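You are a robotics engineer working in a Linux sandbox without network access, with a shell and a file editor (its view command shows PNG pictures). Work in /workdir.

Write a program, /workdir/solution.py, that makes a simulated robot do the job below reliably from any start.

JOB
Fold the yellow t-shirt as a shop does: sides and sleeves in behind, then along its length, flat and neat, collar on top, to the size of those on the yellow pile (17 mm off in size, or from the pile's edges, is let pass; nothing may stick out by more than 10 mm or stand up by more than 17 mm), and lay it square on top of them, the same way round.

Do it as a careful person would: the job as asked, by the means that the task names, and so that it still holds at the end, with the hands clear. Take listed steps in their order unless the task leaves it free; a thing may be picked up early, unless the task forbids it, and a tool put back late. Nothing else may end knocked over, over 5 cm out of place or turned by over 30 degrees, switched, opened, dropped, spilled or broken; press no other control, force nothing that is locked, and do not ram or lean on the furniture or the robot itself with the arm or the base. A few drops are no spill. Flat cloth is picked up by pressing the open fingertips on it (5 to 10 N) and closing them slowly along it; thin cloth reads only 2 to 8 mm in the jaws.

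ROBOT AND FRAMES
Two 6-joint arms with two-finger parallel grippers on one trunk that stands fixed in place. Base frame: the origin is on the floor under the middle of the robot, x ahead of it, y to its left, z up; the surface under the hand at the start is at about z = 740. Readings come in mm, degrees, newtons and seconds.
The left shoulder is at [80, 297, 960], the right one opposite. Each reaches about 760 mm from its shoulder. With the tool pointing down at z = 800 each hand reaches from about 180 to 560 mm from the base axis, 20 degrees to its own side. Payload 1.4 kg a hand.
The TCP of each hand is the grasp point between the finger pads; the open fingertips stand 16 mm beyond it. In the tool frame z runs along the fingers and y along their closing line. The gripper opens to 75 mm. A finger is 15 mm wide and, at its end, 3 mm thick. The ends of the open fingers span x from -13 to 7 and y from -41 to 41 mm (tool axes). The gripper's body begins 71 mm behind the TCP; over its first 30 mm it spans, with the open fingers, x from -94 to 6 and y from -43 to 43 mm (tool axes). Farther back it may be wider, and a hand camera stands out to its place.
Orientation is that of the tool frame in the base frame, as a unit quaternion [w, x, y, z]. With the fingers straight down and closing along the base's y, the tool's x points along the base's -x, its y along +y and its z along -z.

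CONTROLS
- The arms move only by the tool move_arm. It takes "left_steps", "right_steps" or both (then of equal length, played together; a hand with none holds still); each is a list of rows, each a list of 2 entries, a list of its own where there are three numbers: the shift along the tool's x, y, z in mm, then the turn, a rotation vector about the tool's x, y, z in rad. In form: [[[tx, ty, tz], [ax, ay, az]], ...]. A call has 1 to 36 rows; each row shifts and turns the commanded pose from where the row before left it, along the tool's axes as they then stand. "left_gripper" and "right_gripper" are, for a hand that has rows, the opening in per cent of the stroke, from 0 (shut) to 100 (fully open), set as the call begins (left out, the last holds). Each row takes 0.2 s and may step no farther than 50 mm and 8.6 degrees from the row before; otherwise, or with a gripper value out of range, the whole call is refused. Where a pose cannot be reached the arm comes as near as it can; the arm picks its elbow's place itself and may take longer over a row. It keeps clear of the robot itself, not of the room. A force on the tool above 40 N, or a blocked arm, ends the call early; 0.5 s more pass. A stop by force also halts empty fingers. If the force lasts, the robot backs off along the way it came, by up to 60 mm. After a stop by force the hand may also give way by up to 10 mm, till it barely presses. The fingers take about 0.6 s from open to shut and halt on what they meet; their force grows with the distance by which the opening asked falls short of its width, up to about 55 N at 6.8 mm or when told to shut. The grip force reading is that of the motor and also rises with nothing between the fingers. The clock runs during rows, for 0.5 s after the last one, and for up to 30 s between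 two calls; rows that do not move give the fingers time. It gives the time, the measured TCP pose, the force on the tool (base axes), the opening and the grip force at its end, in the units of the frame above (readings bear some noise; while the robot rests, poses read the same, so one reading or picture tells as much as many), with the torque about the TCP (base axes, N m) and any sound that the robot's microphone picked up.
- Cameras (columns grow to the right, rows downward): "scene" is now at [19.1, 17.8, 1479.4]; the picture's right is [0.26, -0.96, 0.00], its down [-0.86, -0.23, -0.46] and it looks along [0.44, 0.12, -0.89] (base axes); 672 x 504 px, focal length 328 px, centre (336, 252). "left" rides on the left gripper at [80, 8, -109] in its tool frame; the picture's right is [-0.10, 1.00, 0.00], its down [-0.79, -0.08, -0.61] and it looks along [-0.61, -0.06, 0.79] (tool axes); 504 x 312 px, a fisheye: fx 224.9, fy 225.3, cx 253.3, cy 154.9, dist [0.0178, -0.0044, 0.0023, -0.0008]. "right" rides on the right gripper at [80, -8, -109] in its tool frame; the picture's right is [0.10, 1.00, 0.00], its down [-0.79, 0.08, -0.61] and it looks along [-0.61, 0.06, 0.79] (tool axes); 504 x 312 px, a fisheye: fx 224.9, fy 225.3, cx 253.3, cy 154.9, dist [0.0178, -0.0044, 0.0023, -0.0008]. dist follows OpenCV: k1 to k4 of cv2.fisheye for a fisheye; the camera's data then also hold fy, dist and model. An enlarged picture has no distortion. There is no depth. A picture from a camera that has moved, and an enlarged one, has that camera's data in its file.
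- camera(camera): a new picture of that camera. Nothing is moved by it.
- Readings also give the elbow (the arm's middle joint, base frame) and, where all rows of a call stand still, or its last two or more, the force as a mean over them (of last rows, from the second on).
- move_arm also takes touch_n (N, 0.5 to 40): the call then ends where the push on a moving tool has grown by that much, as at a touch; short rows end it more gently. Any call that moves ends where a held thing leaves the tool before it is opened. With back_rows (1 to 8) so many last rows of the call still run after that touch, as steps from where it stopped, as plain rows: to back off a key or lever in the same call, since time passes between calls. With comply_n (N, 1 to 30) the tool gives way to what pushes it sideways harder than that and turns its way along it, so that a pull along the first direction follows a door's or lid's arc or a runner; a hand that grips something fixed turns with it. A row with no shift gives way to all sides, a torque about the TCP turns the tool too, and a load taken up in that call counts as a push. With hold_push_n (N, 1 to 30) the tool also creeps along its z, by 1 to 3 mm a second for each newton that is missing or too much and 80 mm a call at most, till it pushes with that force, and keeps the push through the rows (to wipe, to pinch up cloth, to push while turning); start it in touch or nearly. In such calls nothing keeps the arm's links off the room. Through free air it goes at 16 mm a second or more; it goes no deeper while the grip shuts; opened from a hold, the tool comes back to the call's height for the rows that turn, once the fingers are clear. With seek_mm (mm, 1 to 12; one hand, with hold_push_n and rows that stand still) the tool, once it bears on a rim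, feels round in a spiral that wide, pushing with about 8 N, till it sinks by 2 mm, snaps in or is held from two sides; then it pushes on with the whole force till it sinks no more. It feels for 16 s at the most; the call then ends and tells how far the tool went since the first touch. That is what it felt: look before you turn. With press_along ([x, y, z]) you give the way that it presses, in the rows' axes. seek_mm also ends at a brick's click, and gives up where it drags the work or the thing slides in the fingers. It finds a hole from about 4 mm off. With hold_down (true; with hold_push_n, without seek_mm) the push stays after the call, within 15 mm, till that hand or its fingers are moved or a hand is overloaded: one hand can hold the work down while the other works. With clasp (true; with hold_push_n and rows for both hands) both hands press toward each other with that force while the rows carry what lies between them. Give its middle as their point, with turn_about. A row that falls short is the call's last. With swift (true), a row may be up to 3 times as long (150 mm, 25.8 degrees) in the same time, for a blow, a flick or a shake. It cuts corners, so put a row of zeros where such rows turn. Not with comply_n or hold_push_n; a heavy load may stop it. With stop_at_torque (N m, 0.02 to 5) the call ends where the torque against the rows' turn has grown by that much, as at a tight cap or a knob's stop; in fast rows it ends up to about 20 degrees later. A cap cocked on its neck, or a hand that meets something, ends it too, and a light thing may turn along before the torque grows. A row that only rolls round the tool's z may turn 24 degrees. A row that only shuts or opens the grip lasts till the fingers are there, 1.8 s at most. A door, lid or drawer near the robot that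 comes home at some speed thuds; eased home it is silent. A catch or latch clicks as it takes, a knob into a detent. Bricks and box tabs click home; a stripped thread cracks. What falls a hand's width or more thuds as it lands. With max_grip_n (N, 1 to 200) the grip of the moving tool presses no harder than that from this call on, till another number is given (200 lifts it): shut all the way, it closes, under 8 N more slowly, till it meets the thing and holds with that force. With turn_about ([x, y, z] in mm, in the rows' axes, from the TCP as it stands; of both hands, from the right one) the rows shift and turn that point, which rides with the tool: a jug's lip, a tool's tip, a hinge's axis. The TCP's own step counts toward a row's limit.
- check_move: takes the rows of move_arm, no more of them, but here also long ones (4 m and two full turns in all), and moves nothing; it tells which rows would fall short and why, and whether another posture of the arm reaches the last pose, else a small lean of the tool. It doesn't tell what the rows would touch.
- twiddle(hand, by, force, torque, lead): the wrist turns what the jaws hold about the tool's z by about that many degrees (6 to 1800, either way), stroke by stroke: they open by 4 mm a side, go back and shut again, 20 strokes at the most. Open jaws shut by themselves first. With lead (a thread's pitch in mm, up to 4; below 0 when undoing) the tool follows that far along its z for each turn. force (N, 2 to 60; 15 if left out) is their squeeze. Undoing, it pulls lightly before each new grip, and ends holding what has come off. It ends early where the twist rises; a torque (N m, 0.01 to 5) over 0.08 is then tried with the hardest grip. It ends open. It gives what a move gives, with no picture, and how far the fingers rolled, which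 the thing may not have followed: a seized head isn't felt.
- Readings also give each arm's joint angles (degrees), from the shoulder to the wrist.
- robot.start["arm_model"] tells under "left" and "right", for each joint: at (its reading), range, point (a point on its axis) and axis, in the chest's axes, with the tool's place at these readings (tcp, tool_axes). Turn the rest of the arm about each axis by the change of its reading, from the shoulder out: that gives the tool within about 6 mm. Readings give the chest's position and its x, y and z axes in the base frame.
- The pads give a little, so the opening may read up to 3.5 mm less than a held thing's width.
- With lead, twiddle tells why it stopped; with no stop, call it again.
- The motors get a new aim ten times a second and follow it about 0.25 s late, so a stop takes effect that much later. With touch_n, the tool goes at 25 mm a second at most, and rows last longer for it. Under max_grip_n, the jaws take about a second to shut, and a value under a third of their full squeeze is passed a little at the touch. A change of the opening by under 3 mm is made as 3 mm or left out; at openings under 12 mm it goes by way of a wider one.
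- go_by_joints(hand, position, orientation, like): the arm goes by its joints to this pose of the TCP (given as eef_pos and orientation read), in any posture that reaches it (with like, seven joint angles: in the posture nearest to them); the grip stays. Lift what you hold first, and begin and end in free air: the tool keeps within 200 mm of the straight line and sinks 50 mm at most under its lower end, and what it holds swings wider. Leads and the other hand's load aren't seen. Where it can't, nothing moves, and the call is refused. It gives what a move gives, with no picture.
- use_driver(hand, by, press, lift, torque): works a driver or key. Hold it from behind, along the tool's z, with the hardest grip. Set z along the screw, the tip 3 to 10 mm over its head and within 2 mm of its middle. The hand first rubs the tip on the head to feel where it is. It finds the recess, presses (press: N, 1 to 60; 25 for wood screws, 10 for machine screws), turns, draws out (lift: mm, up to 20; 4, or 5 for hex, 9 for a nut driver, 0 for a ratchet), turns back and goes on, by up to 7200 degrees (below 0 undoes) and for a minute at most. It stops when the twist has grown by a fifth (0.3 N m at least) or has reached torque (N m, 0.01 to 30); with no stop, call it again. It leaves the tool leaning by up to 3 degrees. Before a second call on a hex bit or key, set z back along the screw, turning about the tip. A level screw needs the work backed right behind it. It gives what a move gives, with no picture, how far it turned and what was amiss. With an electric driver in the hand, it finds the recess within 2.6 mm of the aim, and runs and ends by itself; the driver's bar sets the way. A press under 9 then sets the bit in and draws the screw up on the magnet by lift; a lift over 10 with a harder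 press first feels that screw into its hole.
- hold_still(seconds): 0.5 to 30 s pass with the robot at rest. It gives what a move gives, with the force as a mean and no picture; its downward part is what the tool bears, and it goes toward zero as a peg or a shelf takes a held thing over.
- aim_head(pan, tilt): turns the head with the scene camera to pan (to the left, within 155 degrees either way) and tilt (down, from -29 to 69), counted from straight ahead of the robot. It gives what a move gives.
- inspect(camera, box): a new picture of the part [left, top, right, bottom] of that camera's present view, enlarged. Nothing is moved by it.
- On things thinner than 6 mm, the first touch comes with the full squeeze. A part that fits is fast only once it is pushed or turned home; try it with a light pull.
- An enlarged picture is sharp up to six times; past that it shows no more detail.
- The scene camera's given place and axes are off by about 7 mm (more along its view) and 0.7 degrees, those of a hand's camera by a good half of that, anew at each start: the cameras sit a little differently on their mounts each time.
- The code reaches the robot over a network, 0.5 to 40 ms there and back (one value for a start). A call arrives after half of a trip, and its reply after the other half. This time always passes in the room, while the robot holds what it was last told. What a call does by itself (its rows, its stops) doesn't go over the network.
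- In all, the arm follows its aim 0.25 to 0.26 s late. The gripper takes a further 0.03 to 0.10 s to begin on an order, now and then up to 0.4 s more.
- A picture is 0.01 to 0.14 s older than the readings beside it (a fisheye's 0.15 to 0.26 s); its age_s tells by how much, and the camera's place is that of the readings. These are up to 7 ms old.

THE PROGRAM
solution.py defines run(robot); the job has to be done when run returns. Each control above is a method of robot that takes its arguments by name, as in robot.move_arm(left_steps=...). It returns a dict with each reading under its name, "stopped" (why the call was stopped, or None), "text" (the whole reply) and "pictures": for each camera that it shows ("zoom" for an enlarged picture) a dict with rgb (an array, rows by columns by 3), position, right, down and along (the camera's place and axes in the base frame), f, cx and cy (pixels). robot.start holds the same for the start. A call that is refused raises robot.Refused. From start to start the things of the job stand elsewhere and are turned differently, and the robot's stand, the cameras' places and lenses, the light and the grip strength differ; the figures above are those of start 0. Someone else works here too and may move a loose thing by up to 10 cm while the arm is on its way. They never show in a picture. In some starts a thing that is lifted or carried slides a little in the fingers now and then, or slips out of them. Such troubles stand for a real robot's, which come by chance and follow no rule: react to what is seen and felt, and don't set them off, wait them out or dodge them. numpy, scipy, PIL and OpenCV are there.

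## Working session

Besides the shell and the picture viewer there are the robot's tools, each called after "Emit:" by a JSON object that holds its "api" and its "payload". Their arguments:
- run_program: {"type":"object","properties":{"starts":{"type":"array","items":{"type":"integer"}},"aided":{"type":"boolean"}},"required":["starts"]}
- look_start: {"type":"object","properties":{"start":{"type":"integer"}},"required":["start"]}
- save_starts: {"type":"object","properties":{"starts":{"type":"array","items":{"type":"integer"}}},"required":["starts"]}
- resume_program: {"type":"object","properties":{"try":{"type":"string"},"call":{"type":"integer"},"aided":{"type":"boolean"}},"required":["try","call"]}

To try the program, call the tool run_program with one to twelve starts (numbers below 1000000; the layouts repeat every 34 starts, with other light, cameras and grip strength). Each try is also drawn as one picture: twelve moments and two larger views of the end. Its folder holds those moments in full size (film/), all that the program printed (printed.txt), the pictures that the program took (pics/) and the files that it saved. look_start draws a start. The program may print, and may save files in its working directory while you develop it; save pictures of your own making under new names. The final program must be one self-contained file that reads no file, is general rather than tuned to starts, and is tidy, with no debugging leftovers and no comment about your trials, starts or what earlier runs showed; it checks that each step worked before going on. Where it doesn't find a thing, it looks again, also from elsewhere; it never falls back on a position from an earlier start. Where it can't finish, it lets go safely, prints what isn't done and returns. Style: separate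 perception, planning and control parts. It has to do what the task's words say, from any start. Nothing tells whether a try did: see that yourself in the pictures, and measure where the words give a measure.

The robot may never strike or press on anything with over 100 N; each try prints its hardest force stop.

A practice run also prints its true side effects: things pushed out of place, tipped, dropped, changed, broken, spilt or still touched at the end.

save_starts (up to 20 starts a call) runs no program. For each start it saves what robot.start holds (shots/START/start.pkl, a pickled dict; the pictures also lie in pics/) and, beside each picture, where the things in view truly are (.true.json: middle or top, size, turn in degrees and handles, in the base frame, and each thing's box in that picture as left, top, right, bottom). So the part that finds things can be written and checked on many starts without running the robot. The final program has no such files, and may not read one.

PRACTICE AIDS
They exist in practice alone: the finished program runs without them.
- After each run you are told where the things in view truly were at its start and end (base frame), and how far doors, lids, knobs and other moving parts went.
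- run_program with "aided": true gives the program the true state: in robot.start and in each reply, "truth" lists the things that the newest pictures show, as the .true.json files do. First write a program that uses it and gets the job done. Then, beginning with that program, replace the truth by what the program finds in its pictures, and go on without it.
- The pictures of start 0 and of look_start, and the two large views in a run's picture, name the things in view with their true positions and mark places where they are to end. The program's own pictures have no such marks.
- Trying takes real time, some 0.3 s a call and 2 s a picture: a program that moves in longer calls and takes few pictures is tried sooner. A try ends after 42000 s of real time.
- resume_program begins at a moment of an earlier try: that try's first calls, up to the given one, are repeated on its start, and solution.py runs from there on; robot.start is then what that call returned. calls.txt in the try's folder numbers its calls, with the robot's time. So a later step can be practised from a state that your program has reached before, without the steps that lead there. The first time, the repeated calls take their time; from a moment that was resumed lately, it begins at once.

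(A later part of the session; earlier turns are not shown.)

Emit:
{"api": "run_program", "payload": {"starts": [2570,2580,2553,2557,2562,2568,2608,2616,2588,2593,2598,2610], "aided": true}}

```text
start 2570: the program ran to its end; ended at 319 s after 242 calls; force stops 0; side effects: none; picture: runs/037_start2570/film.png
truly, at the start (base frame, mm): yellow t-shirt middle [522.0, 41.0, 742.0], its own corners (two of the hem, then the upper outer ends) [[256.0, 145.0, 742.0], [339.0, -178.0, 742.0], [695.0, -175.0, 743.0], [571.0, 314.0, 743.0]], the middle of its top edge [718.0, 91.0, 742.0], 100% lying open; folded yellow t-shirt middle [526.0, -349.0, 771.0], turned -106.0 degrees; folded yellow t-shirt middle [536.0, -348.0, 750.0], turned -109.0 degrees
truly, at the end (base frame, mm): yellow t-shirt middle [514.0, -372.0, 790.0], its own corners (two of the hem, then the upper outer ends) [[619.0, -330.0, 791.0], [576.0, -445.0, 790.0], [562.0, -347.0, 798.0], [540.0, -367.0, 792.0]], the middle of its top edge [614.0, -431.0, 783.0], 30% lying open

start 2580: the program ran to its end; ended at 287 s after 219 calls; force stops 0; side effects: none; picture: runs/037_start2580/film.png
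truly, at the start (base frame, mm): yellow t-shirt middle [510.0, 132.0, 742.0], its own corners (two of the hem, then the upper outer ends) [[265.0, 277.0, 742.0], [294.0, -54.0, 742.0], [646.0, -110.0, 743.0], [602.0, 393.0, 743.0]], the middle of its top edge [712.0, 149.0, 742.0], 100% lying open; folded yellow t-shirt middle [484.0, -344.0, 771.0], turned -110.0 degrees; folded yellow t-shirt middle [493.0, -341.0, 750.0], turned -113.0 degrees
truly, at the end (base frame, mm): yellow t-shirt middle [466.0, -362.0, 793.0], its own corners (two of the hem, then the upper outer ends) [[569.0, -338.0, 791.0], [534.0, -445.0, 793.0], [505.0, -350.0, 797.0], [484.0, -371.0, 790.0]], the middle of its top edge [560.0, -411.0, 785.0], 29% lying open

start 2553: the program ran to its end; ended at 304 s after 231 calls; force stops 0; side effects: none; picture: runs/037_start2553/film.png
truly, at the start (base frame, mm): yellow t-shirt middle [474.0, -21.0, 742.0], its own corners (two of the hem, then the upper outer ends) [[215.0, 98.0, 742.0], [279.0, -229.0, 742.0], [635.0, -246.0, 743.0], [538.0, 249.0, 743.0]], the middle of its top edge [673.0, 18.0, 742.0], 100% lying open; folded yellow t-shirt middle [370.0, -378.0, 771.0], turned -84.0 degrees; folded yellow t-shirt middle [382.0, -369.0, 750.0], turned -86.0 degrees
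truly, at the end (base frame, mm): yellow t-shirt middle [364.0, -371.0, 792.0], its own corners (two of the hem, then the upper outer ends) [[450.0, -301.0, 790.0], [448.0, -379.0, 789.0], [404.0, -319.0, 797.0], [403.0, -348.0, 787.0]], the middle of its top edge [478.0, -367.0, 782.0], 30% lying open; folded yellow t-shirt middle [363.0, -387.0, 771.0], turned -87.0 degrees; folded yellow t-shirt middle [381.0, -371.0, 750.0], turned -87.0 degrees

start 2557: the program ran to its end; ended at 255 s after 205 calls; force stops 0; side effects: none; picture: runs/037_start2557/film.png
truly, at the start (base frame, mm): yellow t-shirt middle [435.0, -7.0, 742.0], its own corners (two of the hem, then the upper outer ends) [[192.0, 143.0, 742.0], [216.0, -190.0, 742.0], [568.0, -250.0, 743.0], [531.0, 253.0, 743.0]], the middle of its top edge [637.0, 8.0, 742.0], 100% lying open; folded yellow t-shirt middle [309.0, -401.0, 771.0], turned -117.0 degrees; folded yellow t-shirt middle [317.0, -397.0, 750.0], turned -120.0 degrees
truly, at the end (base frame, mm): yellow t-shirt middle [301.0, -382.0, 790.0], its own corners (two of the hem, then the upper outer ends) [[387.0, -371.0, 793.0], [329.0, -444.0, 789.0], [397.0, -392.0, 783.0], [287.0, -354.0, 786.0]], the middle of its top edge [423.0, -429.0, 783.0], 33% lying open; folded yellow t-shirt middle [308.0, -401.0, 771.0], turned -117.0 degrees; folded yellow t-shirt middle [317.0, -397.0, 750.0], turned -120.0 degrees

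start 2562: the program ran to its end; ended at 272 s after 205 calls; force stops 0; side effects: none; picture: runs/037_start2562/film.png
truly, at the start (base frame, mm): yellow t-shirt middle [458.0, 91.0, 742.0], its own corners (two of the hem, then the upper outer ends) [[181.0, 158.0, 742.0], [306.0, -150.0, 742.0], [659.0, -99.0, 743.0], [469.0, 368.0, 743.0]], the middle of its top edge [646.0, 168.0, 742.0], 100% lying open; folded yellow t-shirt middle [365.0, -348.0, 771.0], turned -110.0 degrees; folded yellow t-shirt middle [375.0, -345.0, 750.0], turned -113.0 degrees
truly, at the end (base frame, mm): yellow t-shirt middle [361.0, -341.0, 793.0], its own corners (two of the hem, then the upper outer ends) [[443.0, -341.0, 793.0], [400.0, -408.0, 789.0], [425.0, -315.0, 805.0], [377.0, -283.0, 793.0]], the middle of its top edge [475.0, -386.0, 782.0], 31% lying open; folded yellow t-shirt middle [365.0, -348.0, 771.0], turned -110.0 degrees; folded yellow t-shirt middle [375.0, -345.0, 750.0], turned -113.0 degrees

start 2568: the program ran to its end; ended at 257 s after 202 calls; force stops 0; side effects: none; picture: runs/037_start2568/film.png
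truly, at the start (base frame, mm): yellow t-shirt middle [503.0, 82.0, 742.0], its own corners (two of the hem, then the upper outer ends) [[324.0, 305.0, 742.0], [235.0, -16.0, 742.0], [546.0, -191.0, 743.0], [681.0, 295.0, 743.0]], the middle of its top edge [698.0, 28.0, 742.0], 100% lying open; folded yellow t-shirt middle [396.0, -285.0, 771.0], turned -86.0 degrees; folded yellow t-shirt middle [408.0, -278.0, 750.0], turned -88.0 degrees
truly, at the end (base frame, mm): yellow t-shirt middle [384.0, -279.0, 793.0], its own corners (two of the hem, then the upper outer ends) [[463.0, -242.0, 792.0], [451.0, -331.0, 789.0], [437.0, -232.0, 806.0], [397.0, -217.0, 791.0]], the middle of its top edge [505.0, -282.0, 785.0], 29% lying open

start 2608: the program ran to its end; ended at 309 s after 231 calls; force stops 0; side effects: none; picture: runs/037_start2608/film.png
truly, at the start (base frame, mm): yellow t-shirt middle [518.0, 116.0, 742.0], its own corners (two of the hem, then the upper outer ends) [[264.0, 246.0, 742.0], [314.0, -84.0, 742.0], [670.0, -116.0, 743.0], [593.0, 383.0, 743.0]], the middle of its top edge [719.0, 147.0, 742.0], 100% lying open
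truly, at the end (base frame, mm): yellow t-shirt middle [540.0, -418.0, 792.0], its own corners (two of the hem, then the upper outer ends) [[650.0, -406.0, 788.0], [583.0, -483.0, 790.0], [604.0, -404.0, 800.0], [538.0, -417.0, 786.0]], the middle of its top edge [649.0, -454.0, 771.0], 31% lying open

start 2616: the program ran to its end; ended at 284 s after 218 calls; force stops 0; side effects: none; picture: runs/037_start2616/film.png
truly, at the start (base frame, mm): yellow t-shirt middle [504.0, 61.0, 742.0], its own corners (two of the hem, then the upper outer ends) [[228.0, 133.0, 742.0], [348.0, -177.0, 742.0], [702.0, -133.0, 743.0], [520.0, 338.0, 743.0]], the middle of its top edge [693.0, 135.0, 742.0], 100% lying open; folded yellow t-shirt middle [452.0, -307.0, 771.0], turned -102.0 degrees; folded yellow t-shirt middle [462.0, -308.0, 750.0], turned -104.0 degrees
truly, at the end (base frame, mm): yellow t-shirt middle [529.0, -325.0, 789.0], its own corners (two of the hem, then the upper outer ends) [[578.0, -276.0, 779.0], [575.0, -373.0, 776.0], [591.0, -282.0, 786.0], [563.0, -284.0, 792.0]], the middle of its top edge [584.0, -365.0, 742.0], 24% lying open

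start 2588: the program ran to its end; ended at 283 s after 212 calls; force stops 0; side effects: none; picture: runs/037_start2588/film.png
truly, at the start (base frame, mm): yellow t-shirt middle [451.0, 66.0, 742.0], its own corners (two of the hem, then the upper outer ends) [[201.0, 204.0, 742.0], [241.0, -127.0, 742.0], [595.0, -171.0, 743.0], [535.0, 330.0, 743.0]], the middle of its top edge [652.0, 90.0, 742.0], 100% lying open; folded yellow t-shirt middle [422.0, -376.0, 771.0], turned -74.0 degrees
truly, at the end (base frame, mm): yellow t-shirt middle [479.0, -358.0, 795.0], its own corners (two of the hem, then the upper outer ends) [[513.0, -323.0, 793.0], [518.0, -374.0, 791.0], [536.0, -294.0, 786.0], [466.0, -307.0, 800.0]], the middle of its top edge [555.0, -346.0, 742.0], 24% lying open; folded yellow t-shirt middle [422.0, -376.0, 771.0], turned -74.0 degrees

start 2593: the program ran to its end; ended at 302 s after 236 calls; force stops 0; side effects: none; picture: runs/037_start2593/film.png
truly, at the start (base frame, mm): yellow t-shirt middle [481.0, 67.0, 742.0], its own corners (two of the hem, then the upper outer ends) [[208.0, 150.0, 742.0], [315.0, -165.0, 742.0], [671.0, -135.0, 743.0], [508.0, 343.0, 743.0]], the middle of its top edge [673.0, 133.0, 742.0], 100% lying open; folded yellow t-shirt middle [368.0, -305.0, 771.0], turned -78.0 degrees; folded yellow t-shirt middle [379.0, -293.0, 750.0], turned -81.0 degrees
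truly, at the end (base frame, mm): yellow t-shirt middle [351.0, -297.0, 792.0], its own corners (two of the hem, then the upper outer ends) [[404.0, -216.0, 791.0], [420.0, -299.0, 794.0], [395.0, -230.0, 796.0], [391.0, -290.0, 788.0]], the middle of its top edge [473.0, -270.0, 783.0], 31% lying open; folded yellow t-shirt middle [368.0, -305.0, 771.0], turned -78.0 degrees; folded yellow t-shirt middle [379.0, -293.0, 750.0], turned -81.0 degrees

start 2598: the program ran to its end; ended at 271 s after 207 calls; force stops 0; side effects: none; picture: runs/037_start2598/film.png
truly, at the start (base frame, mm): yellow t-shirt middle [483.0, 10.0, 742.0], its own corners (two of the hem, then the upper outer ends) [[292.0, 222.0, 742.0], [221.0, -104.0, 742.0], [541.0, -261.0, 743.0], [649.0, 232.0, 743.0]], the middle of its top edge [681.0, -33.0, 742.0], 100% lying open; folded yellow t-shirt middle [275.0, -351.0, 771.0], turned -87.0 degrees; folded yellow t-shirt middle [286.0, -346.0, 750.0], turned -90.0 degrees
truly, at the end (base frame, mm): yellow t-shirt middle [269.0, -350.0, 793.0], its own corners (two of the hem, then the upper outer ends) [[347.0, -312.0, 792.0], [330.0, -381.0, 788.0], [311.0, -299.0, 803.0], [265.0, -287.0, 791.0]], the middle of its top edge [389.0, -354.0, 783.0], 29% lying open; folded yellow t-shirt middle [275.0, -351.0, 771.0], turned -87.0 degrees; folded yellow t-shirt middle [286.0, -346.0, 750.0], turned -90.0 degrees

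start 2610: the program ran to its end; ended at 279 s after 212 calls; force stops 0; side effects: none; picture: runs/037_start2610/film.png
truly, at the start (base frame, mm): yellow t-shirt middle [425.0, 43.0, 742.0], its own corners (two of the hem, then the upper outer ends) [[193.0, 208.0, 742.0], [194.0, -125.0, 742.0], [541.0, -209.0, 743.0], [539.0, 296.0, 743.0]], the middle of its top edge [628.0, 44.0, 742.0], 100% lying open; folded yellow t-shirt middle [308.0, -332.0, 771.0], turned -76.0 degrees; folded yellow t-shirt middle [318.0, -320.0, 750.0], turned -79.0 degrees
truly, at the end (base frame, mm): yellow t-shirt middle [325.0, -310.0, 794.0], its own corners (two of the hem, then the upper outer ends) [[371.0, -252.0, 789.0], [365.0, -332.0, 788.0], [353.0, -269.0, 793.0], [296.0, -257.0, 794.0]], the middle of its top edge [427.0, -276.0, 755.0], 26% lying open; folded yellow t-shirt middle [306.0, -338.0, 771.0], turned -76.0 degrees; folded yellow t-shirt middle [318.0, -320.0, 750.0], turned -79.0 degrees
```

```bash
cd /workdir/dev; for d in ../runs/037_start*; do echo "== $d"; cat $d/printed.txt | head -5; grep -E "^(EXP|SURVEY|NUDGE|SETBACK|OVERHANG)|MISSED|STOP" $d/log.txt | sed 's/array//g' | cut -c1-150; done
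```

```text
== ../runs/037_start2553
  MISSED ['left']
  MISSED ['left']
SURVEY (([-0.3, 10.4]), -3.327914025204194) misfit [ 4.5 15.4]
NUDGE side -1 at [ 70.  -80.1] by (([  0.3, -10. ]), 3.76003553054602)
SURVEY (([-3.7,  0.6]), -0.09976579403678443) misfit [3.8 0.7]
OVERHANG 0
EXP before: top 37.0 centre [364.0, -372.0, 794.0]
EXP pat 105,64 at [100.4  62.5] z 10 F 7.4: top 34.0 centre [364.0, -372.0, 793.0]
EXP pat 45,64 at [36.4 65.4] z 9 F 7.8: top 34.0 centre [364.0, -372.0, 793.0]
EXP pat 160,62 at [153.8  61.6] z 10 F 6.6: top 34.0 centre [364.0, -372.0, 793.0]
EXP pat 150,-64 at [146.1 -63.4] z 10 F 6.5: top 33.0 centre [364.0, -372.0, 792.0]
EXP pat 95,-64 at [ 93.9 -62.8] z 9 F 4.5: top 31.0 centre [364.0, -372.0, 792.0]
EXP pat 40,-64 at [ 34.7 -61.8] z 9 F 7.9: top 27.0 centre [364.0, -372.0, 792.0]
SURVEY (([-4.8,  0.1]), 0.14861670825911233) misfit [5.  0.3]
EXP stroke (110, 15) z 18 F 2.4 to [111.9  73.7] z 15 F 0.1: top 35.0 centre [363.0, -366.0, 791.0]
EXP stroke (110, -15) z 15 F 1.1 to [106.7 -76.3] z 18 F 1.0: top 33.0 centre [364.0, -371.0, 792.0]
SURVEY (([-2.7, -0.6]), -3.635451560946308) misfit [7.3 6.1]
== ../runs/037_start2557
SURVEY (([-3.1,  7.8]), -1.4725468791860976) misfit [ 4.9 10.1]
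OVERHANG 234
EXP before: top 37.0 centre [301.0, -386.0, 792.0]
EXP pat 105,64 at [102.7  64.4] z 10 F 6.2: top 34.0 centre [301.0, -385.0, 792.0]
EXP pat 45,64 at [39.8 60.4] z 10 F 5.6: top 34.0 centre [301.0, -385.0, 791.0]
EXP pat 160,62 at [153.2  59.6] z 9 F 6.4: top 34.0 centre [301.0, -385.0, 791.0]
EXP pat 150,-64 at [142.2 -63.6] z 10 F 4.9: top 34.0 centre [301.0, -385.0, 791.0]
EXP pat 95,-64 at [ 92.  -63.8] z 9 F 5.7: top 30.0 centre [301.0, -385.0, 791.0]
EXP pat 40,-64 at [ 32.6 -63.4] z 10 F 5.6: top 28.0 centre [301.0, -385.0, 791.0]
SURVEY (([-2.1,  4.8]), -1.7103279264075866) misfit [4.2 7.4]
EXP stroke (110, 15) z 20 F 1.2 to [106.6  75.7] z 19 F 0.6: top 27.0 centre [302.0, -382.0, 790.0]
EXP stroke (110, -15) z 16 F 1.1 to [109.5 -74.5] z 18 F 0.2: top 27.0 centre [301.0, -382.0, 790.0]
SURVEY (([-5.2,  5.7]), -2.1011744608052254) misfit [7.9 8.9]
== ../runs/037_start2562
  MISSED ['left']
SURVEY (([ 9.2, -3.8]), -2.353001343166028) misfit [12.1  7.4]
OVERHANG 0
EXP before: top 37.0 centre [357.0, -345.0, 794.0]
EXP pat 105,64 at [98.2 61.9] z 10 F 6.6: top 34.0 centre [357.0, -345.0, 794.0]
EXP pat 45,64 at [39.9 61.1] z 9 F 6.0: top 34.0 centre [356.0, -345.0, 793.0]
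EXP pat 160,62 at [153.7  58.9] z 10 F 6.3: top 34.0 centre [357.0, -345.0, 793.0]
EXP pat 150,-64 at [139.8 -64. ] z 8 F 4.5: top 34.0 centre [357.0, -345.0, 793.0]
EXP pat 95,-64 at [ 90.4 -64.6] z 8 F 5.7: top 32.0 centre [357.0, -345.0, 793.0]
EXP pat 40,-64 at [ 31.  -66.2] z 9 F 7.7: top 31.0 centre [356.0, -345.0, 793.0]
SURVEY (([ 6.1, -2.7]), -2.0482449988523967) misfit [8.6 5.8]
EXP stroke (110, 15) z 15 F 2.4 to [106.7  72.5] z 17 F 0.8: top 35.0 centre [362.0, -338.0, 793.0]
EXP stroke (110, -15) z 14 F 0.5 to [107.7 -76.2] z 15 F -1.0: top 30.0 centre [361.0, -341.0, 793.0]
SURVEY (([7.6, 2.1]), -2.2495765920342876) misfit [10.4  5.5]
== ../runs/037_start2568
SURVEY (([-2.3, -3.5]), -3.5732205738113123) misfit [6.8 8.9]
OVERHANG 0
EXP before: top 41.0 centre [384.0, -283.0, 795.0]
EXP pat 105,64 at [100.7  64.2] z 11 F 7.0: top 39.0 centre [384.0, -283.0, 794.0]
EXP pat 45,64 at [38.  62.1] z 10 F 8.1: top 39.0 centre [383.0, -283.0, 794.0]
EXP pat 160,62 at [155.   61.5] z 14 F 5.5: top 34.0 centre [383.0, -282.0, 794.0]
EXP pat 150,-64 at [140.9 -65.2] z 11 F 4.5: top 34.0 centre [384.0, -282.0, 793.0]
EXP pat 95,-64 at [ 90.7 -62.9] z 10 F 6.4: top 34.0 centre [383.0, -283.0, 793.0]
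EXP pat 40,-64 at [ 36.3 -63.9] z 9 F 6.8: top 34.0 centre [383.0, -283.0, 793.0]
SURVEY (([-5.1, -5. ]), -5.033077358985878) misfit [11.4 12.7]
EXP stroke (110, 15) z 17 F 2.1 to [108.2  73.4] z 18 F 1.0: top 35.0 centre [384.0, -271.0, 793.0]
EXP stroke (110, -15) z 15 F 0.6 to [107.  -75.2] z 17 F 0.3: top 39.0 centre [384.0, -279.0, 793.0]
SURVEY (([-3. , -0.8]), -4.210494214054194) misfit [8.3 7.2]
== ../runs/037_start2570
SURVEY (([-11.9, -37.8]), 21.096592299552327) misfit [38.3 69.8]
NUDGE side 1 at [70.  82.1] by (([11., 57.]), -21.80820607716697)
SURVEY (([-20.6,  14.1]), -10.754313612155613) misfit [34.1 30.4]
NUDGE side -1 at [ 80.  -83.1] by (([  3.6, -37.8]), 10.886198107485654)
SURVEY (([-28.8, -24.7]), 1.4590921764696532) misfit [30.6 26.9]
NUDGE side 1 at [170.   84.1] by (([26.4, 27.3]), 0.0)
SURVEY (([-8.5, -5.9]), -1.771737064888356) misfit [10.7  8.6]
OVERHANG 0
EXP before: top 38.0 centre [518.0, -350.0, 793.0]
EXP pat 105,64 at [99.4 62.7] z 10 F 5.8: top 38.0 centre [518.0, -350.0, 793.0]
EXP pat 45,64 at [40.2 61.9] z 9 F 4.2: top 38.0 centre [518.0, -349.0, 793.0]
EXP pat 160,62 at [166.9  64.9] z 13 F 6.6: top 38.0 centre [518.0, -349.0, 793.0]
EXP pat 150,-64 at [143.3 -64.2] z 10 F 5.4: top 38.0 centre [518.0, -349.0, 792.0]
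EXP pat 95,-64 at [ 95.2 -64.9] z 10 F 5.8: top 38.0 centre [518.0, -349.0, 792.0]
EXP pat 40,-64 at [ 40.4 -65.2] z 9 F 5.1: top 38.0 centre [517.0, -349.0, 792.0]
SURVEY (([-8.4, -3.3]), -1.5388232802417576) misfit [10.4  5.7]
EXP stroke (110, 15) z 14 F 1.1 to [105.8  75. ] z 17 F -0.4: top 39.0 centre [519.0, -345.0, 792.0]
EXP stroke (110, -15) z 11 F 1.8 to [111.5 -73.1] z 13 F 0.5: top 38.0 centre [514.0, -372.0, 790.0]
SURVEY (([-10.8, -17.2]), 1.1224158306156369) misfit [12.2 18.9]
== ../runs/037_start2580
SURVEY (([ -3.6, -15.8]), 3.1789281439214676) misfit [ 7.6 20.6]
NUDGE side 1 at [90.  79.1] by (([ 0.4, 16. ]), -3.151267873219524)
SURVEY (([ 0.6, -0.2]), -2.497868420551839) misfit [3.7 4. ]
OVERHANG 0
EXP before: top 42.0 centre [475.0, -342.0, 795.0]
EXP pat 105,64 at [105.1  64.9] z 9 F 5.2: top 42.0 centre [475.0, -342.0, 794.0]
EXP pat 45,64 at [42.8 62.4] z 8 F 3.7: top 42.0 centre [475.0, -342.0, 794.0]
EXP pat 160,62 at [151.7  60. ] z 7 F 10.7: top 42.0 centre [475.0, -342.0, 794.0]
EXP pat 150,-64 at [149.1 -67.8] z 8 F 6.0: top 41.0 centre [475.0, -342.0, 794.0]
EXP pat 95,-64 at [ 84.1 -64.8] z 9 F 7.0: top 38.0 centre [474.0, -342.0, 793.0]
EXP pat 40,-64 at [ 39.5 -65.4] z 11 F 5.1: top 31.0 centre [474.0, -342.0, 793.0]
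SURVEY (([-2.5, -5.8]), -2.0029129168515283) misfit [5.  8.8]
EXP stroke (110, 15) z 16 F 1.3 to [107.   74.8] z 18 F 0.3: top 40.0 centre [475.0, -339.0, 793.0]
EXP stroke (110, -15) z 16 F 1.5 to [107.1 -73.5] z 14 F 0.8: top 35.0 centre [466.0, -362.0, 793.0]
SURVEY (([ -1.8, -25.4]), -5.845896447292489) misfit [ 9.1 34.3]
== ../runs/037_start2588
  MISSED ['left']
SURVEY (([ 5.7, -6.9]), -0.9419587918947911) misfit [6.8 8.4]
OVERHANG 0
EXP before: top 41.0 centre [413.0, -378.0, 794.0]
EXP pat 105,64 at [100.5  66.4] z 12 F 4.6: top 37.0 centre [413.0, -378.0, 794.0]
EXP pat 45,64 at [38.7 67. ] z 9 F 5.8: top 37.0 centre [413.0, -378.0, 794.0]
EXP pat 160,62 at [153.5  62.6] z 12 F 8.1: top 33.0 centre [413.0, -378.0, 793.0]
EXP pat 150,-64 at [146.  -62.6] z 12 F 7.2: top 33.0 centre [413.0, -378.0, 793.0]
EXP pat 95,-64 at [ 93.2 -62.1] z 11 F 7.5: top 33.0 centre [413.0, -378.0, 793.0]
EXP pat 40,-64 at [ 38.7 -62.2] z 11 F 6.0: top 33.0 centre [413.0, -378.0, 793.0]
SURVEY (([ 3.9, -8. ]), -1.76373353005539) misfit [ 6.1 10.7]
EXP stroke (45, 55) z 18 F 1.7 to [156.1  60.8] z 21 F 1.3: top 64.0 centre [456.0, -364.0, 797.0]
EXP stroke (45, -55) z 18 F 2.1 to [158.7 -62.9] z 21 F -1.2: top 54.0 centre [480.0, -358.0, 795.0]
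SURVEY (([ -4.6, -14. ]), -0.13341038517850734) misfit [ 4.8 14.2]
== ../runs/037_start2593
  MISSED ['left']
  MISSED ['left']
  MISSED ['left']
  MISSED ['right']
SURVEY (([-3.1,  2.4]), 2.737716740817035) misfit [6.5 6.6]
OVERHANG 0
EXP before: top 39.0 centre [350.0, -297.0, 793.0]
EXP pat 105,64 at [101.2  62. ] z 9 F 7.3: top 38.0 centre [350.0, -297.0, 793.0]
EXP pat 45,64 at [37.  66.4] z 8 F 4.4: top 38.0 centre [350.0, -297.0, 793.0]
EXP pat 160,62 at [155.1  59.3] z 9 F 6.0: top 36.0 centre [350.0, -297.0, 793.0]
EXP pat 150,-64 at [145.4 -62.5] z 9 F 3.0: top 36.0 centre [350.0, -297.0, 792.0]
EXP pat 95,-64 at [ 92.9 -63.1] z 8 F 4.3: top 36.0 centre [350.0, -297.0, 792.0]
EXP pat 40,-64 at [ 32.2 -61. ] z 8 F 8.1: top 36.0 centre [350.0, -297.0, 792.0]
SURVEY (([-3.9,  1.6]), 2.0015547839601027) misfit [6.5 4.6]
EXP stroke (45, 55) z 18 F 0.7 to [161.6  58.6] z 18 F 1.2: top 33.0 centre [350.0, -297.0, 792.0]
EXP stroke (45, -55) z 17 F 1.6 to [163.2 -65. ] z 20 F 1.1: top 33.0 centre [351.0, -297.0, 792.0]
SURVEY (([-2.8,  3.9]), 2.0532575938075297) misfit [5.4 7. ]
== ../runs/037_start2598
  MISSED ['left']
SURVEY (([ 4.6, -2.7]), -3.6423123982821437) misfit [9.2 8.2]
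OVERHANG 0
EXP before: top 39.0 centre [266.0, -350.0, 794.0]
EXP pat 105,64 at [100.9  63.9] z 8 F 8.2: top 39.0 centre [266.0, -350.0, 794.0]
EXP pat 45,64 at [38.5 62.9] z 8 F 1.2: top 39.0 centre [266.0, -350.0, 793.0]
EXP pat 160,62 at [153.2  61. ] z 9 F 4.9: top 39.0 centre [266.0, -349.0, 793.0]
EXP pat 150,-64 at [145.4 -61.1] z 9 F 3.5: top 37.0 centre [266.0, -350.0, 793.0]
EXP pat 95,-64 at [ 86.1 -60.1] z 7 F 3.7: top 31.0 centre [266.0, -350.0, 793.0]
EXP pat 40,-64 at [ 33.3 -59.5] z 8 F 5.6: top 31.0 centre [266.0, -350.0, 793.0]
SURVEY (([ 4.2, -7.3]), -2.4455232963208573) misfit [ 7.2 11. ]
EXP stroke (45, 55) z 19 F 1.8 to [161.6  62.3] z 20 F 0.0: top 34.0 centre [269.0, -350.0, 793.0]
EXP stroke (45, -55) z 18 F 2.2 to [162.6 -61.8] z 19 F 0.3: top 34.0 centre [269.0, -350.0, 793.0]
SURVEY (([ 6.6, -4.5]), -1.9348339878361855) misfit [9.  7.4]
== ../runs/037_start2608
SURVEY (([-13.5, -36.4]), 12.767831684795283) misfit [29.5 55.8]
NUDGE side 1 at [50.  86.1] by (([ 2.3, 21.9]), -12.211163008725663)
SURVEY (([-12.9, -12.5]), -0.9362634237832026) misfit [14.1 13.9]
NUDGE side 1 at [170.   87.1] by (([12.5, 12.9]), 0.0)
  MISSED ['right']
SURVEY (([ 5.1, -0.3]), -0.5733672800593865) misfit [5.8 1.2]
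OVERHANG 0
EXP before: top 34.0 centre [538.0, -418.0, 793.0]
EXP pat 105,64 at [105.   65.1] z 11 F 3.7: top 34.0 centre [538.0, -418.0, 792.0]
EXP pat 45,64 at [45.  63.8] z 8 F 4.8: top 34.0 centre [538.0, -418.0, 792.0]
EXP pat 160,62 at [163.5  63.8] z 13 F 4.0: top 34.0 centre [538.0, -418.0, 792.0]
EXP pat 150,-64 at [157.6 -65.1] z 13 F 3.0: top 33.0 centre [538.0, -418.0, 792.0]
EXP pat 95,-64 at [ 89. -66.] z 8 F 7.6: top 32.0 centre [538.0, -418.0, 792.0]
EXP pat 40,-64 at [ 39.5 -66.7] z 9 F 5.8: top 31.0 centre [538.0, -418.0, 792.0]
SURVEY (([4.9, 1.5]), -0.8534113167251007) misfit [6.  2.8]
EXP stroke (45, 55) z 16 F 0.9 to [166.2  63.8] z 21 F 0.0: top 29.0 centre [540.0, -418.0, 792.0]
EXP stroke (45, -55) z 19 F 1.0 to [166.9 -62.5] z 21 F 1.0: top 29.0 centre [540.0, -418.0, 792.0]
SURVEY (([8.3, 3.2]), 0.2418073561204892) misfit [8.6 3.6]
== ../runs/037_start2610
SURVEY (([-2.6,  8.9]), -0.281432800697587) misfit [2.9 9.3]
OVERHANG 40
EXP before: top 34.0 centre [291.0, -321.0, 793.0]
EXP pat 105,64 at [100.9  63.9] z 10 F 10.7: top 32.0 centre [291.0, -321.0, 793.0]
EXP pat 45,64 at [37.8 65.5] z 9 F 5.7: top 32.0 centre [291.0, -321.0, 792.0]
EXP pat 160,62 at [153.8  61.9] z 11 F 8.2: top 32.0 centre [291.0, -320.0, 792.0]
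EXP pat 150,-64 at [143.2 -60.6] z 9 F 9.5: top 31.0 centre [291.0, -320.0, 792.0]
EXP pat 95,-64 at [ 86.  -59.8] z 9 F 9.4: top 30.0 centre [291.0, -321.0, 792.0]
EXP pat 40,-64 at [ 33.2 -60.2] z 10 F 8.4: top 30.0 centre [291.0, -321.0, 792.0]
SURVEY (([-0.5, 10.4]), 1.3503623699954517) misfit [ 2.2 12.4]
EXP stroke (45, 55) z 19 F 0.4 to [159.   63.1] z 20 F 1.4: top 43.0 centre [302.0, -314.0, 792.0]
EXP stroke (45, -55) z 17 F 2.2 to [159.  -60.2] z 21 F 0.4: top 54.0 centre [325.0, -310.0, 794.0]
SURVEY (([73.6, 27. ]), 2.3466242939721553) misfit [76.5 30.6]
== ../runs/037_start2616
  STOP stopped in row 1 (right hand): the arm was blocked; the commanded pose is now the measured one
SURVEY (([-16.8, -15.7]), 0.8564247273900492) misfit [17.9 17. ]
NUDGE side 1 at [170.   75.1] by (([15.3, 15.8]), 0.0)
SURVEY (([ 5.6, -5.5]), -4.447273504389642) misfit [11.2 12.3]
OVERHANG 0
EXP before: top 44.0 centre [447.0, -307.0, 794.0]
EXP pat 105,64 at [99.8 62.7] z 12 F 5.3: top 36.0 centre [447.0, -307.0, 794.0]
EXP pat 45,64 at [41.8 61.6] z 8 F 6.0: top 36.0 centre [447.0, -307.0, 794.0]
EXP pat 160,62 at [155.1  61.1] z 10 F 8.1: top 35.0 centre [447.0, -307.0, 794.0]
EXP pat 150,-64 at [145.4 -65.8] z 9 F 9.8: top 34.0 centre [447.0, -307.0, 793.0]
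EXP pat 95,-64 at [ 91.9 -64.5] z 9 F 5.4: top 31.0 centre [447.0, -307.0, 793.0]
EXP pat 40,-64 at [ 35.  -64.9] z 9 F 7.3: top 31.0 centre [446.0, -307.0, 793.0]
SURVEY (([ 4.6, -6.4]), -5.219295197254809) misfit [11.1 14.4]
EXP stroke (45, 55) z 16 F 2.3 to [158.   60.9] z 19 F 0.4: top 64.0 centre [492.0, -317.0, 793.0]
EXP stroke (45, -55) z 17 F 1.8 to [157.8 -61.8] z 19 F 0.2: top 50.0 centre [529.0, -325.0, 789.0]
SURVEY (([-10.7,  13.4]), -5.825430807070404) misfit [18.  22.2]
```

```bash
cd /workdir/dev; python3 ends.py 037 | cut -c1-190
```

```text
== 037_start2553
   table top 45 mid 15 end 221 width 182
   table top 41 mid 13 end 224 width 190
   top 31 mid 11 c [ 3. 26.] corners (-95,-70,11) (101,-81,5) (84,136,16) (-84,118,-3) neck [114.  12.] -1 | survey [0, 10, -3] slab [-8. -8.] -2
   top 37 mid 12 c [ 2. 15.] corners (-85,-93,11) (106,-83,2) (71,132,23) (-95,101,14) neck [114.  13.] 0 | survey [-4, 1, 0] slab [-8. -8.] -3
   top 27 mid 10 c [ 2. 15.] corners (-87,-91,10) (109,-83,3) (69,135,16) (-102,92,4) neck [114.  13.] 0 | survey [-5, 0, 0] slab [-8. -8.] -3
   top 33 mid 10 c [ 2. 16.] corners (-92,-85,11) (112,-80,2) (73,132,17) (-95,104,16) neck [116.  14.] 0 | survey [-3, -1, -4] slab [-8. -8.] -3
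== 037_start2557
   table top 41 mid 13 end 249 width 197
   table top 42 mid 13 end 244 width 197
   top 37 mid 10 c [-13.  10.] corners (-110,-88,16) (117,-77,-3) (99,103,5) (-115,93,6) neck [118.  21.] -1 | survey [-3, 8, -1] slab [-1. -0.] 0
   top 28 mid 9 c [-14.  11.] corners (-112,-90,11) (117,-78,-2) (97,104,3) (-117,92,11) neck [117.  23.] 0 | survey [-2, 5, -2] slab [-1. -0.] 0
   top 27 mid 8 c [-15.  14.] corners (-113,-88,11) (117,-78,0) (94,108,-10) (-112,102,11) neck [115.  27.] 1 | survey [-5, 6, -2] slab [-1. -0.] 0
== 037_start2562
   table top 46 mid 14 end 238 width 190
   table top 40 mid 13 end 239 width 191
   top 37 mid 12 c [-9.  0.] corners (-114,-81,18) (100,-103,-1) (110,81,19) (-101,89,9) neck [115.  -7.] 1 | survey [9, -4, -2] slab [0. 0.] 0
   top 31 mid 11 c [-9. -0.] corners (-118,-83,8) (99,-103,0) (109,83,18) (-94,95,11) neck [114.  -6.] 1 | survey [6, -3, -2] slab [0. 0.] 0
   top 30 mid 11 c [-6.  5.] corners (-111,-86,7) (105,-95,-1) (113,92,12) (-94,98,9) neck [116.   2.] 0 | survey [8, 2, -2] slab [0. 0.] 0
== 037_start2568
   table top 50 mid 15 end 240 width 186
   table top 47 mid 14 end 235 width 186
   top 41 mid 13 c [-12.   3.] corners (-118,-81,20) (89,-105,0) (96,85,10) (-94,99,11) neck [110. -10.] 1 | survey [-2, -4, -4] slab [0. 0.] 0
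   top 34 mid 11 c [-13.   3.] corners (-121,-82,14) (89,-105,2) (93,89,5) (-96,99,6) neck [108.  -9.] 1 | survey [-5, -5, -5] slab [0. 0.] 0
   top 38 mid 11 c [-12.   7.] corners (-121,-71,11) (93,-98,-4) (98,90,18) (-96,103,5) neck [109.  -5.] 3 | survey [-3, -1, -4] slab [0. 0.] 0
== 037_start2570
   table top 49 mid 15 end 225 width 183
   table top 47 mid 14 end 221 width 197
   top 43 mid 9 c [ -7. -38.] corners (-79,-136,-31) (115,-112,-8) (56,81,8) (-116,29,14) neck [102. -35.] 1 | survey [-12, -38, 21] slab [0. 0.] 0
   top 45 mid 12 c [-20.  14.] corners (-136,-58,0) (66,-106,12) (83,92,1) (-89,119,21) neck [ 83. -22.] 1 | survey [-21, 14, -11] slab [0. 0.] 0
   top 44 mid 10 c [-29. -28.] corners (-116,-121,-19) (80,-119,-7) (53,78,3) (-125,55,22) neck [ 78. -38.] 1 | survey [-29, -25, 1] slab [0. 0.] 0
   top 38 mid 11 c [-7. -3.] corners (-114,-94,3) (91,-110,2) (82,99,11) (-93,90,21) neck [103. -25.] 1 | survey [-8, -6, -2] slab [0. 0.] 0
   top 38 mid 10 c [-9. -2.] corners (-115,-93,1) (91,-111,1) (81,101,10) (-96,94,11) neck [103. -26.] 1 | survey [-8, -3, -2] slab [0. 0.] 0
   top 38 mid 8 c [ -5. -25.] corners (-113,-108,5) (99,-125,-19) (79,89,7) (-91,71,21) neck [107. -55.] 1 | survey [-11, -17, 1] slab [0. 0.] 0
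== 037_start2580
   table top 46 mid 16 end 222 width 179
   table top 48 mid 15 end 225 width 191
   top 43 mid 13 c [-10. -17.] corners (-98,-105,15) (90,-106,7) (70,97,3) (-118,57,13) neck [ 99. -17.] 3 | survey [-4, -16, 3] slab [-1. -1.] -1
   top 42 mid 13 c [-9. -0.] corners (-104,-80,14) (86,-101,10) (77,104,-3) (-107,83,16) neck [94. -3.] 4 | survey [1, 0, -2] slab [-1. -1.] -1
   top 31 mid 11 c [-9. -0.] corners (-110,-78,18) (85,-101,10) (78,105,-2) (-109,83,14) neck [95. -4.] 3 | survey [-2, -6, -2] slab [-1. -1.] -1
   top 35 mid 11 c [-10. -22.] corners (-110,-91,16) (87,-126,-2) (77,93,2) (-105,68,12) neck [ 96. -34.] 3 | survey [-2, -25, -6] slab [-1. -1.] -1
== 037_start2588
   table top 45 mid 14 end 230 width 180
   table top 43 mid 14 end 226 width 185
   top 41 mid 12 c [-9.  1.] corners (-104,-95,18) (109,-87,4) (85,97,23) (-105,84,7) neck [107.  11.] 1 | survey [6, -7, -1] slab [0. 0.] 0
   top 33 mid 11 c [-9.  1.] corners (-105,-96,11) (106,-91,5) (83,101,18) (-103,86,6) neck [106.   8.] 1 | survey [4, -8, -2] slab [0. 0.] 0
   top 55 mid 13 c [60.  2.] corners (-18,-94,18) (159,-60,-30) (143,80,-22) (-44,73,10) neck [136.  -8.] -40 | survey [-5, -14, 0] slab [0. 0.] 0
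== 037_start2593
   table top 39 mid 12 end 233 width 196
   table top 40 mid 11 end 233 width 196
   top 39 mid 11 c [-16.  12.] corners (-104,-90,22) (108,-79,-2) (72,105,29) (-124,98,12) neck [110.  13.] 1 | survey [-3, 2, 3] slab [0. 0.] 0
   top 36 mid 10 c [-16.  12.] corners (-98,-101,11) (106,-81,-3) (71,107,26) (-125,98,11) neck [109.  13.] 1 | survey [-4, 2, 2] slab [0. 0.] 0
   top 33 mid 10 c [-15.  11.] corners (-98,-101,11) (106,-81,-3) (72,109,21) (-124,98,12) neck [110.  12.] 1 | survey [-3, 4, 2] slab [0. 0.] 0
== 037_start2598
   table top 42 mid 13 end 232 width 190
   table top 42 mid 13 end 230 width 188
   top 39 mid 12 c [-9.  1.] corners (-111,-88,23) (105,-97,0) (103,90,27) (-97,98,12) neck [114.  -9.] 1 | survey [5, -3, -4] slab [0. 0.] 0
   top 31 mid 11 c [-9.  1.] corners (-112,-91,13) (105,-97,0) (102,91,25) (-97,99,12) neck [113.  -8.] 1 | survey [4, -7, -2] slab [0. 0.] 0
   top 34 mid 11 c [-6.  1.] corners (-111,-89,17) (106,-98,-3) (108,88,22) (-92,99,18) neck [114.  -9.] 1 | survey [7, -4, -2] slab [0. 0.] 0
== 037_start2608
   table top 39 mid 14 end 230 width 197
   table top 38 mid 14 end 230 width 206
   top 34 mid 10 c [-12. -29.] corners (-81,-141,-7) (107,-101,-9) (59,92,1) (-124,36,26) neck [95. -1.] 1 | survey [-14, -36, 13] slab [-1. -2.] -1
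   top 43 mid 12 c [-14. -11.] corners (-106,-106,14) (95,-106,1) (73,95,0) (-107,76,30) neck [96. -0.] 1 | survey [-13, -12, -1] slab [-1. -2.] -1
   top 34 mid 11 c [4. 3.] corners (-94,-93,16) (117,-84,-6) (129,74,-3) (-86,94,27) neck [118.  22.] -8 | survey [5, 0, -1] slab [-1. -2.] -1
   top 31 mid 10 c [4. 3.] corners (-96,-93,9) (115,-86,-4) (127,74,-3) (-89,97,22) neck [119.  21.] -7 | survey [5, 2, -1] slab [-1. -2.] -1
   top 29 mid 10 c [6. 4.] corners (-95,-90,12) (114,-87,-8) (113,100,19) (-85,95,15) neck [120.  19.] -11 | survey [8, 3, 0] slab [-1. -2.] -1
== 037_start2610
   table top 72 mid 17 end 229 width 192
   table top 69 mid 17 end 227 width 190
   top 34 mid 11 c [-10.  20.] corners (-109,-76,13) (109,-72,11) (90,117,18) (-108,106,21) neck [110.  25.] 1 | survey [-3, 9, 0] slab [-3. -5.] 0
   top 30 mid 10 c [-10.  20.] corners (-111,-76,10) (108,-73,11) (86,123,3) (-107,108,11) neck [109.  25.] 1 | survey [0, 10, 1] slab [-3. -5.] 0
   top 54 mid 12 c [25. 23.] corners (-59,-67,14) (129,-68,-18) (112,113,-17) (-60,103,26) neck [132.  31.] -27 | survey [74, 27, 2] slab [-3. -5.] 0
== 037_start2616
   table top 53 mid 15 end 225 width 187
   table top 44 mid 14 end 217 width 192
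   top 39 mid 12 c [-19. -13.] corners (-111,-97,18) (82,-110,5) (70,82,28) (-113,71,10) neck [ 93. -25.] 1 | survey [-17, -16, 1] slab [0. 0.] 1
   top 44 mid 12 c [-5. -1.] corners (-100,-88,18) (98,-99,4) (86,87,34) (-93,90,10) neck [109. -10.] 1 | survey [6, -6, -4] slab [0. 0.] 1
   top 31 mid 11 c [-6. -1.] corners (-107,-86,9) (95,-102,3) (85,98,28) (-94,90,9) neck [109. -14.] 1 | survey [5, -6, -5] slab [0. 0.] 1
   top 50 mid 7 c [79. -3.] corners (20,-103,17) (179,-80,-25) (151,76,-26) (-29,66,14) neck [141. -32.] -40 | survey [-11, 13, -6] slab [0. 0.] 1
```

```bash
cd /workdir/dev; ls; wc -l f1.py f2.py f3.py f4.py f5.py d4.py; cat mkf.sh; cat d4.py
```

```text
base.py
coll.pkl
ctl.py
ctl0.py
ctl1.py
d0.py
d1.py
d2.py
d3.py
d4.py
d5.py
dbg.py
dbg2.py
ends.py
f1.py
f1_030.py
f1_031.py
f1_032.py
f1_033.py
f1_034.py
f1_035.py
f1_036.py
f2.py
f2_036.py
f3.py
f3_030.py
f3_031.py
f3_032.py
f3_033.py
f3_034.py
f3_035.py
f3_036.py
f3_old.py
f4.py
f4_030.py
f4_031.py
f4_032.py
f4_033.py
f4_034.py
f4_035.py
f4_036.py
f5.py
f5_030.py
f5_031.py
f5_032.py
f5_033.py
f5_034.py
f5_035.py
f5_036.py
fake.py
fake2.py
fit1.py
fit2.py
fit3.py
fit4.py
fit5.py
fit6.py
fit7.py
fit8.py
fit9.py
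head.py
job0.py
job1.py
job10.py
job11.py
job2.py
job3.py
job4.py
job5.py
job6.py
job7.py
job8.py
job9.py
kin.py
kin0.py
kin1.py
kin2.py
kin3.py
lib.py
mk.sh
mkf.sh
off.py
p10.py
p11.py
p12.py
p13.py
p14.py
p15.py
p16.py
p17.py
p18.py
p19.py
p2.py
p20.py
p3.py
p4.py
p5.py
p6.py
p7.py
p8.py
p9.py
p9a.py
per.py
per2.py
per3.py
pk.py
probe1.py
reach.py
sheet.py
stereo.py
t1.py
t10.py
t11.py
t12.py
t13.py
t14.py
t15.py
t16.py
t17.py
t18.py
t19.py
t2.py
t20.py
t21.py
t22.py
t23.py
t24.py
t25.py
t26.py
t27.py
t28.py
t3.py
t30.py
t31.py
t32.py
t33.py
t34.py
t35.py
t36.py
t37.py
t38.py
t39.py
t4.py
t40.py
t41.py
t42.py
t43.py
t44.py
t45.py
t46.py
t47.py
t48.py
t49.py
t5.py
t50.py
t51.py
t52.py
t53.py
t54.py
t55.py
t56.py
t57.py
t58.py
t59.py
t6.py
t60.py
t61.py
t62.py
t63.py
t64.py
t65.py
t66.py
t67.py
t68.py
t69.py
t7.py
t70.py
t71.py
t72.py
t73.py
t74.py
t75.py
t76.py
t77.py
t78.py
t79.py
t8.py
t80.py
t81.py
t9.py
tl.sh
tops.py
u1.py
u2.py
u3.py
u4.py
u5.py
u6.py
u7.py
u8.py
viz.py
zs.py
   680 f1.py
   202 f2.py
   533 f3.py
   483 f4.py
   184 f5.py
    55 d4.py
  2137 total
#!/bin/sh
# mkf.sh tail.py : development build;  mkf.sh : final build
cd /workdir/dev
if [ -n "$1" ]; then cat f1.py f2.py f3.py f4.py f5.py dbg2.py "$@" > ../solution.py
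else cat f1.py f2.py f3.py f4.py f5.py | grep -vE '^\s*(if astray: )?(note|state|keep|peek|probe|hard|shot)\(' > ../solution.py; fi
python3 -m py_compile ../solution.py


def _top_now(job, place, tag):
    job.eyes.close_up(place.put(rectangle(-60, 290, 170)), 800)
    t = _truth.get("shirt", {}); a = job.right
    note(f"EXP {tag}: top {t.get('top_z', 782) - 782} centre {t.get('centre')}")

def _at(frame, u, v, z):
    return {"right": Goal(np.r_[frame.at(u, v), PILE_TOP_Z + z], frame.angle, 5, slack=0.3, floor=PILE_TOP_Z + 36)}

def _pat(job, frame, u, v):
    m = job.hands.motion
    m.glide([_at(frame, u, v, 55)], 28, {"right": 20.0})
    m.feel(_at(frame, u, v, 7), 16)
    a = job.right; tag = f"pat {u},{v} at {frame.local(a.tip[:2])} z {a.tip[2] - PILE_TOP_Z:.0f} F {a.push}"
    m.glide([_at(frame, u, v, 55)], 24)
    _top_now(job, frame, tag)

def _stroke(job, frame, a, b, z):
    m = job.hands.motion
    m.glide([_at(frame, *a, 55)], 28, {"right": 20.0})
    m.feel(_at(frame, *a, z), 16)
    tag = f"stroke {a} z {job.right.tip[2] - PILE_TOP_Z:.0f} F {job.right.push}"
    m.feel(_at(frame, *b, z), 14)
    tag += f" to {frame.local(job.right.tip[:2])} z {job.right.tip[2] - PILE_TOP_Z:.0f} F {job.right.push}"
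    m.glide([_at(frame, *b, 55)], 24)
    _top_now(job, frame, tag)

_square_up = Job.square_up
def square_up(self, packet, overlook, guess):
    try:
        try:
            found = _square_up(self, packet, overlook, guess)
        except Setback as s:
            note(f"SETBACK {s}"); found = place_on(overlook.pile, packet)
        note(f'OVERHANG {overlook.overhang():.0f}')
        _top_now(self, found, "before")
        self.hands.motion.travel(_at(found, 105, 62, 75), {"right": 20.0})
        for u, v in (105, 64), (45, 64), (160, 62), (150, -64), (95, -64), (40, -64):
            _pat(self, found, u, v)
        found = self.locate(packet, overlook, found)
        self.hands.motion.travel(_at(found, 105, 20, 75), {"right": 20.0})
        if VAR % 2:
            for side in 1, -1: _stroke(self, found, (110, 15 * side), (110, 78 * side), 17)
        else:
            for side in 1, -1: _stroke(self, found, (45, 55 * side), (165, 62 * side), 20)
        return self.locate(packet, overlook, found)
    finally:
        self.hands.park()
        place = place_on(overlook.pile, packet)
        keep("end", View(self.eyes.close_up(place.put(rectangle(-60, 290, 170)), 800), 800), place, [], z=800, u=(-60, 290), v=(-160, 160))
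Job.square_up = square_up
_run = run
def run(robot):
    _run(Spy(robot))
```

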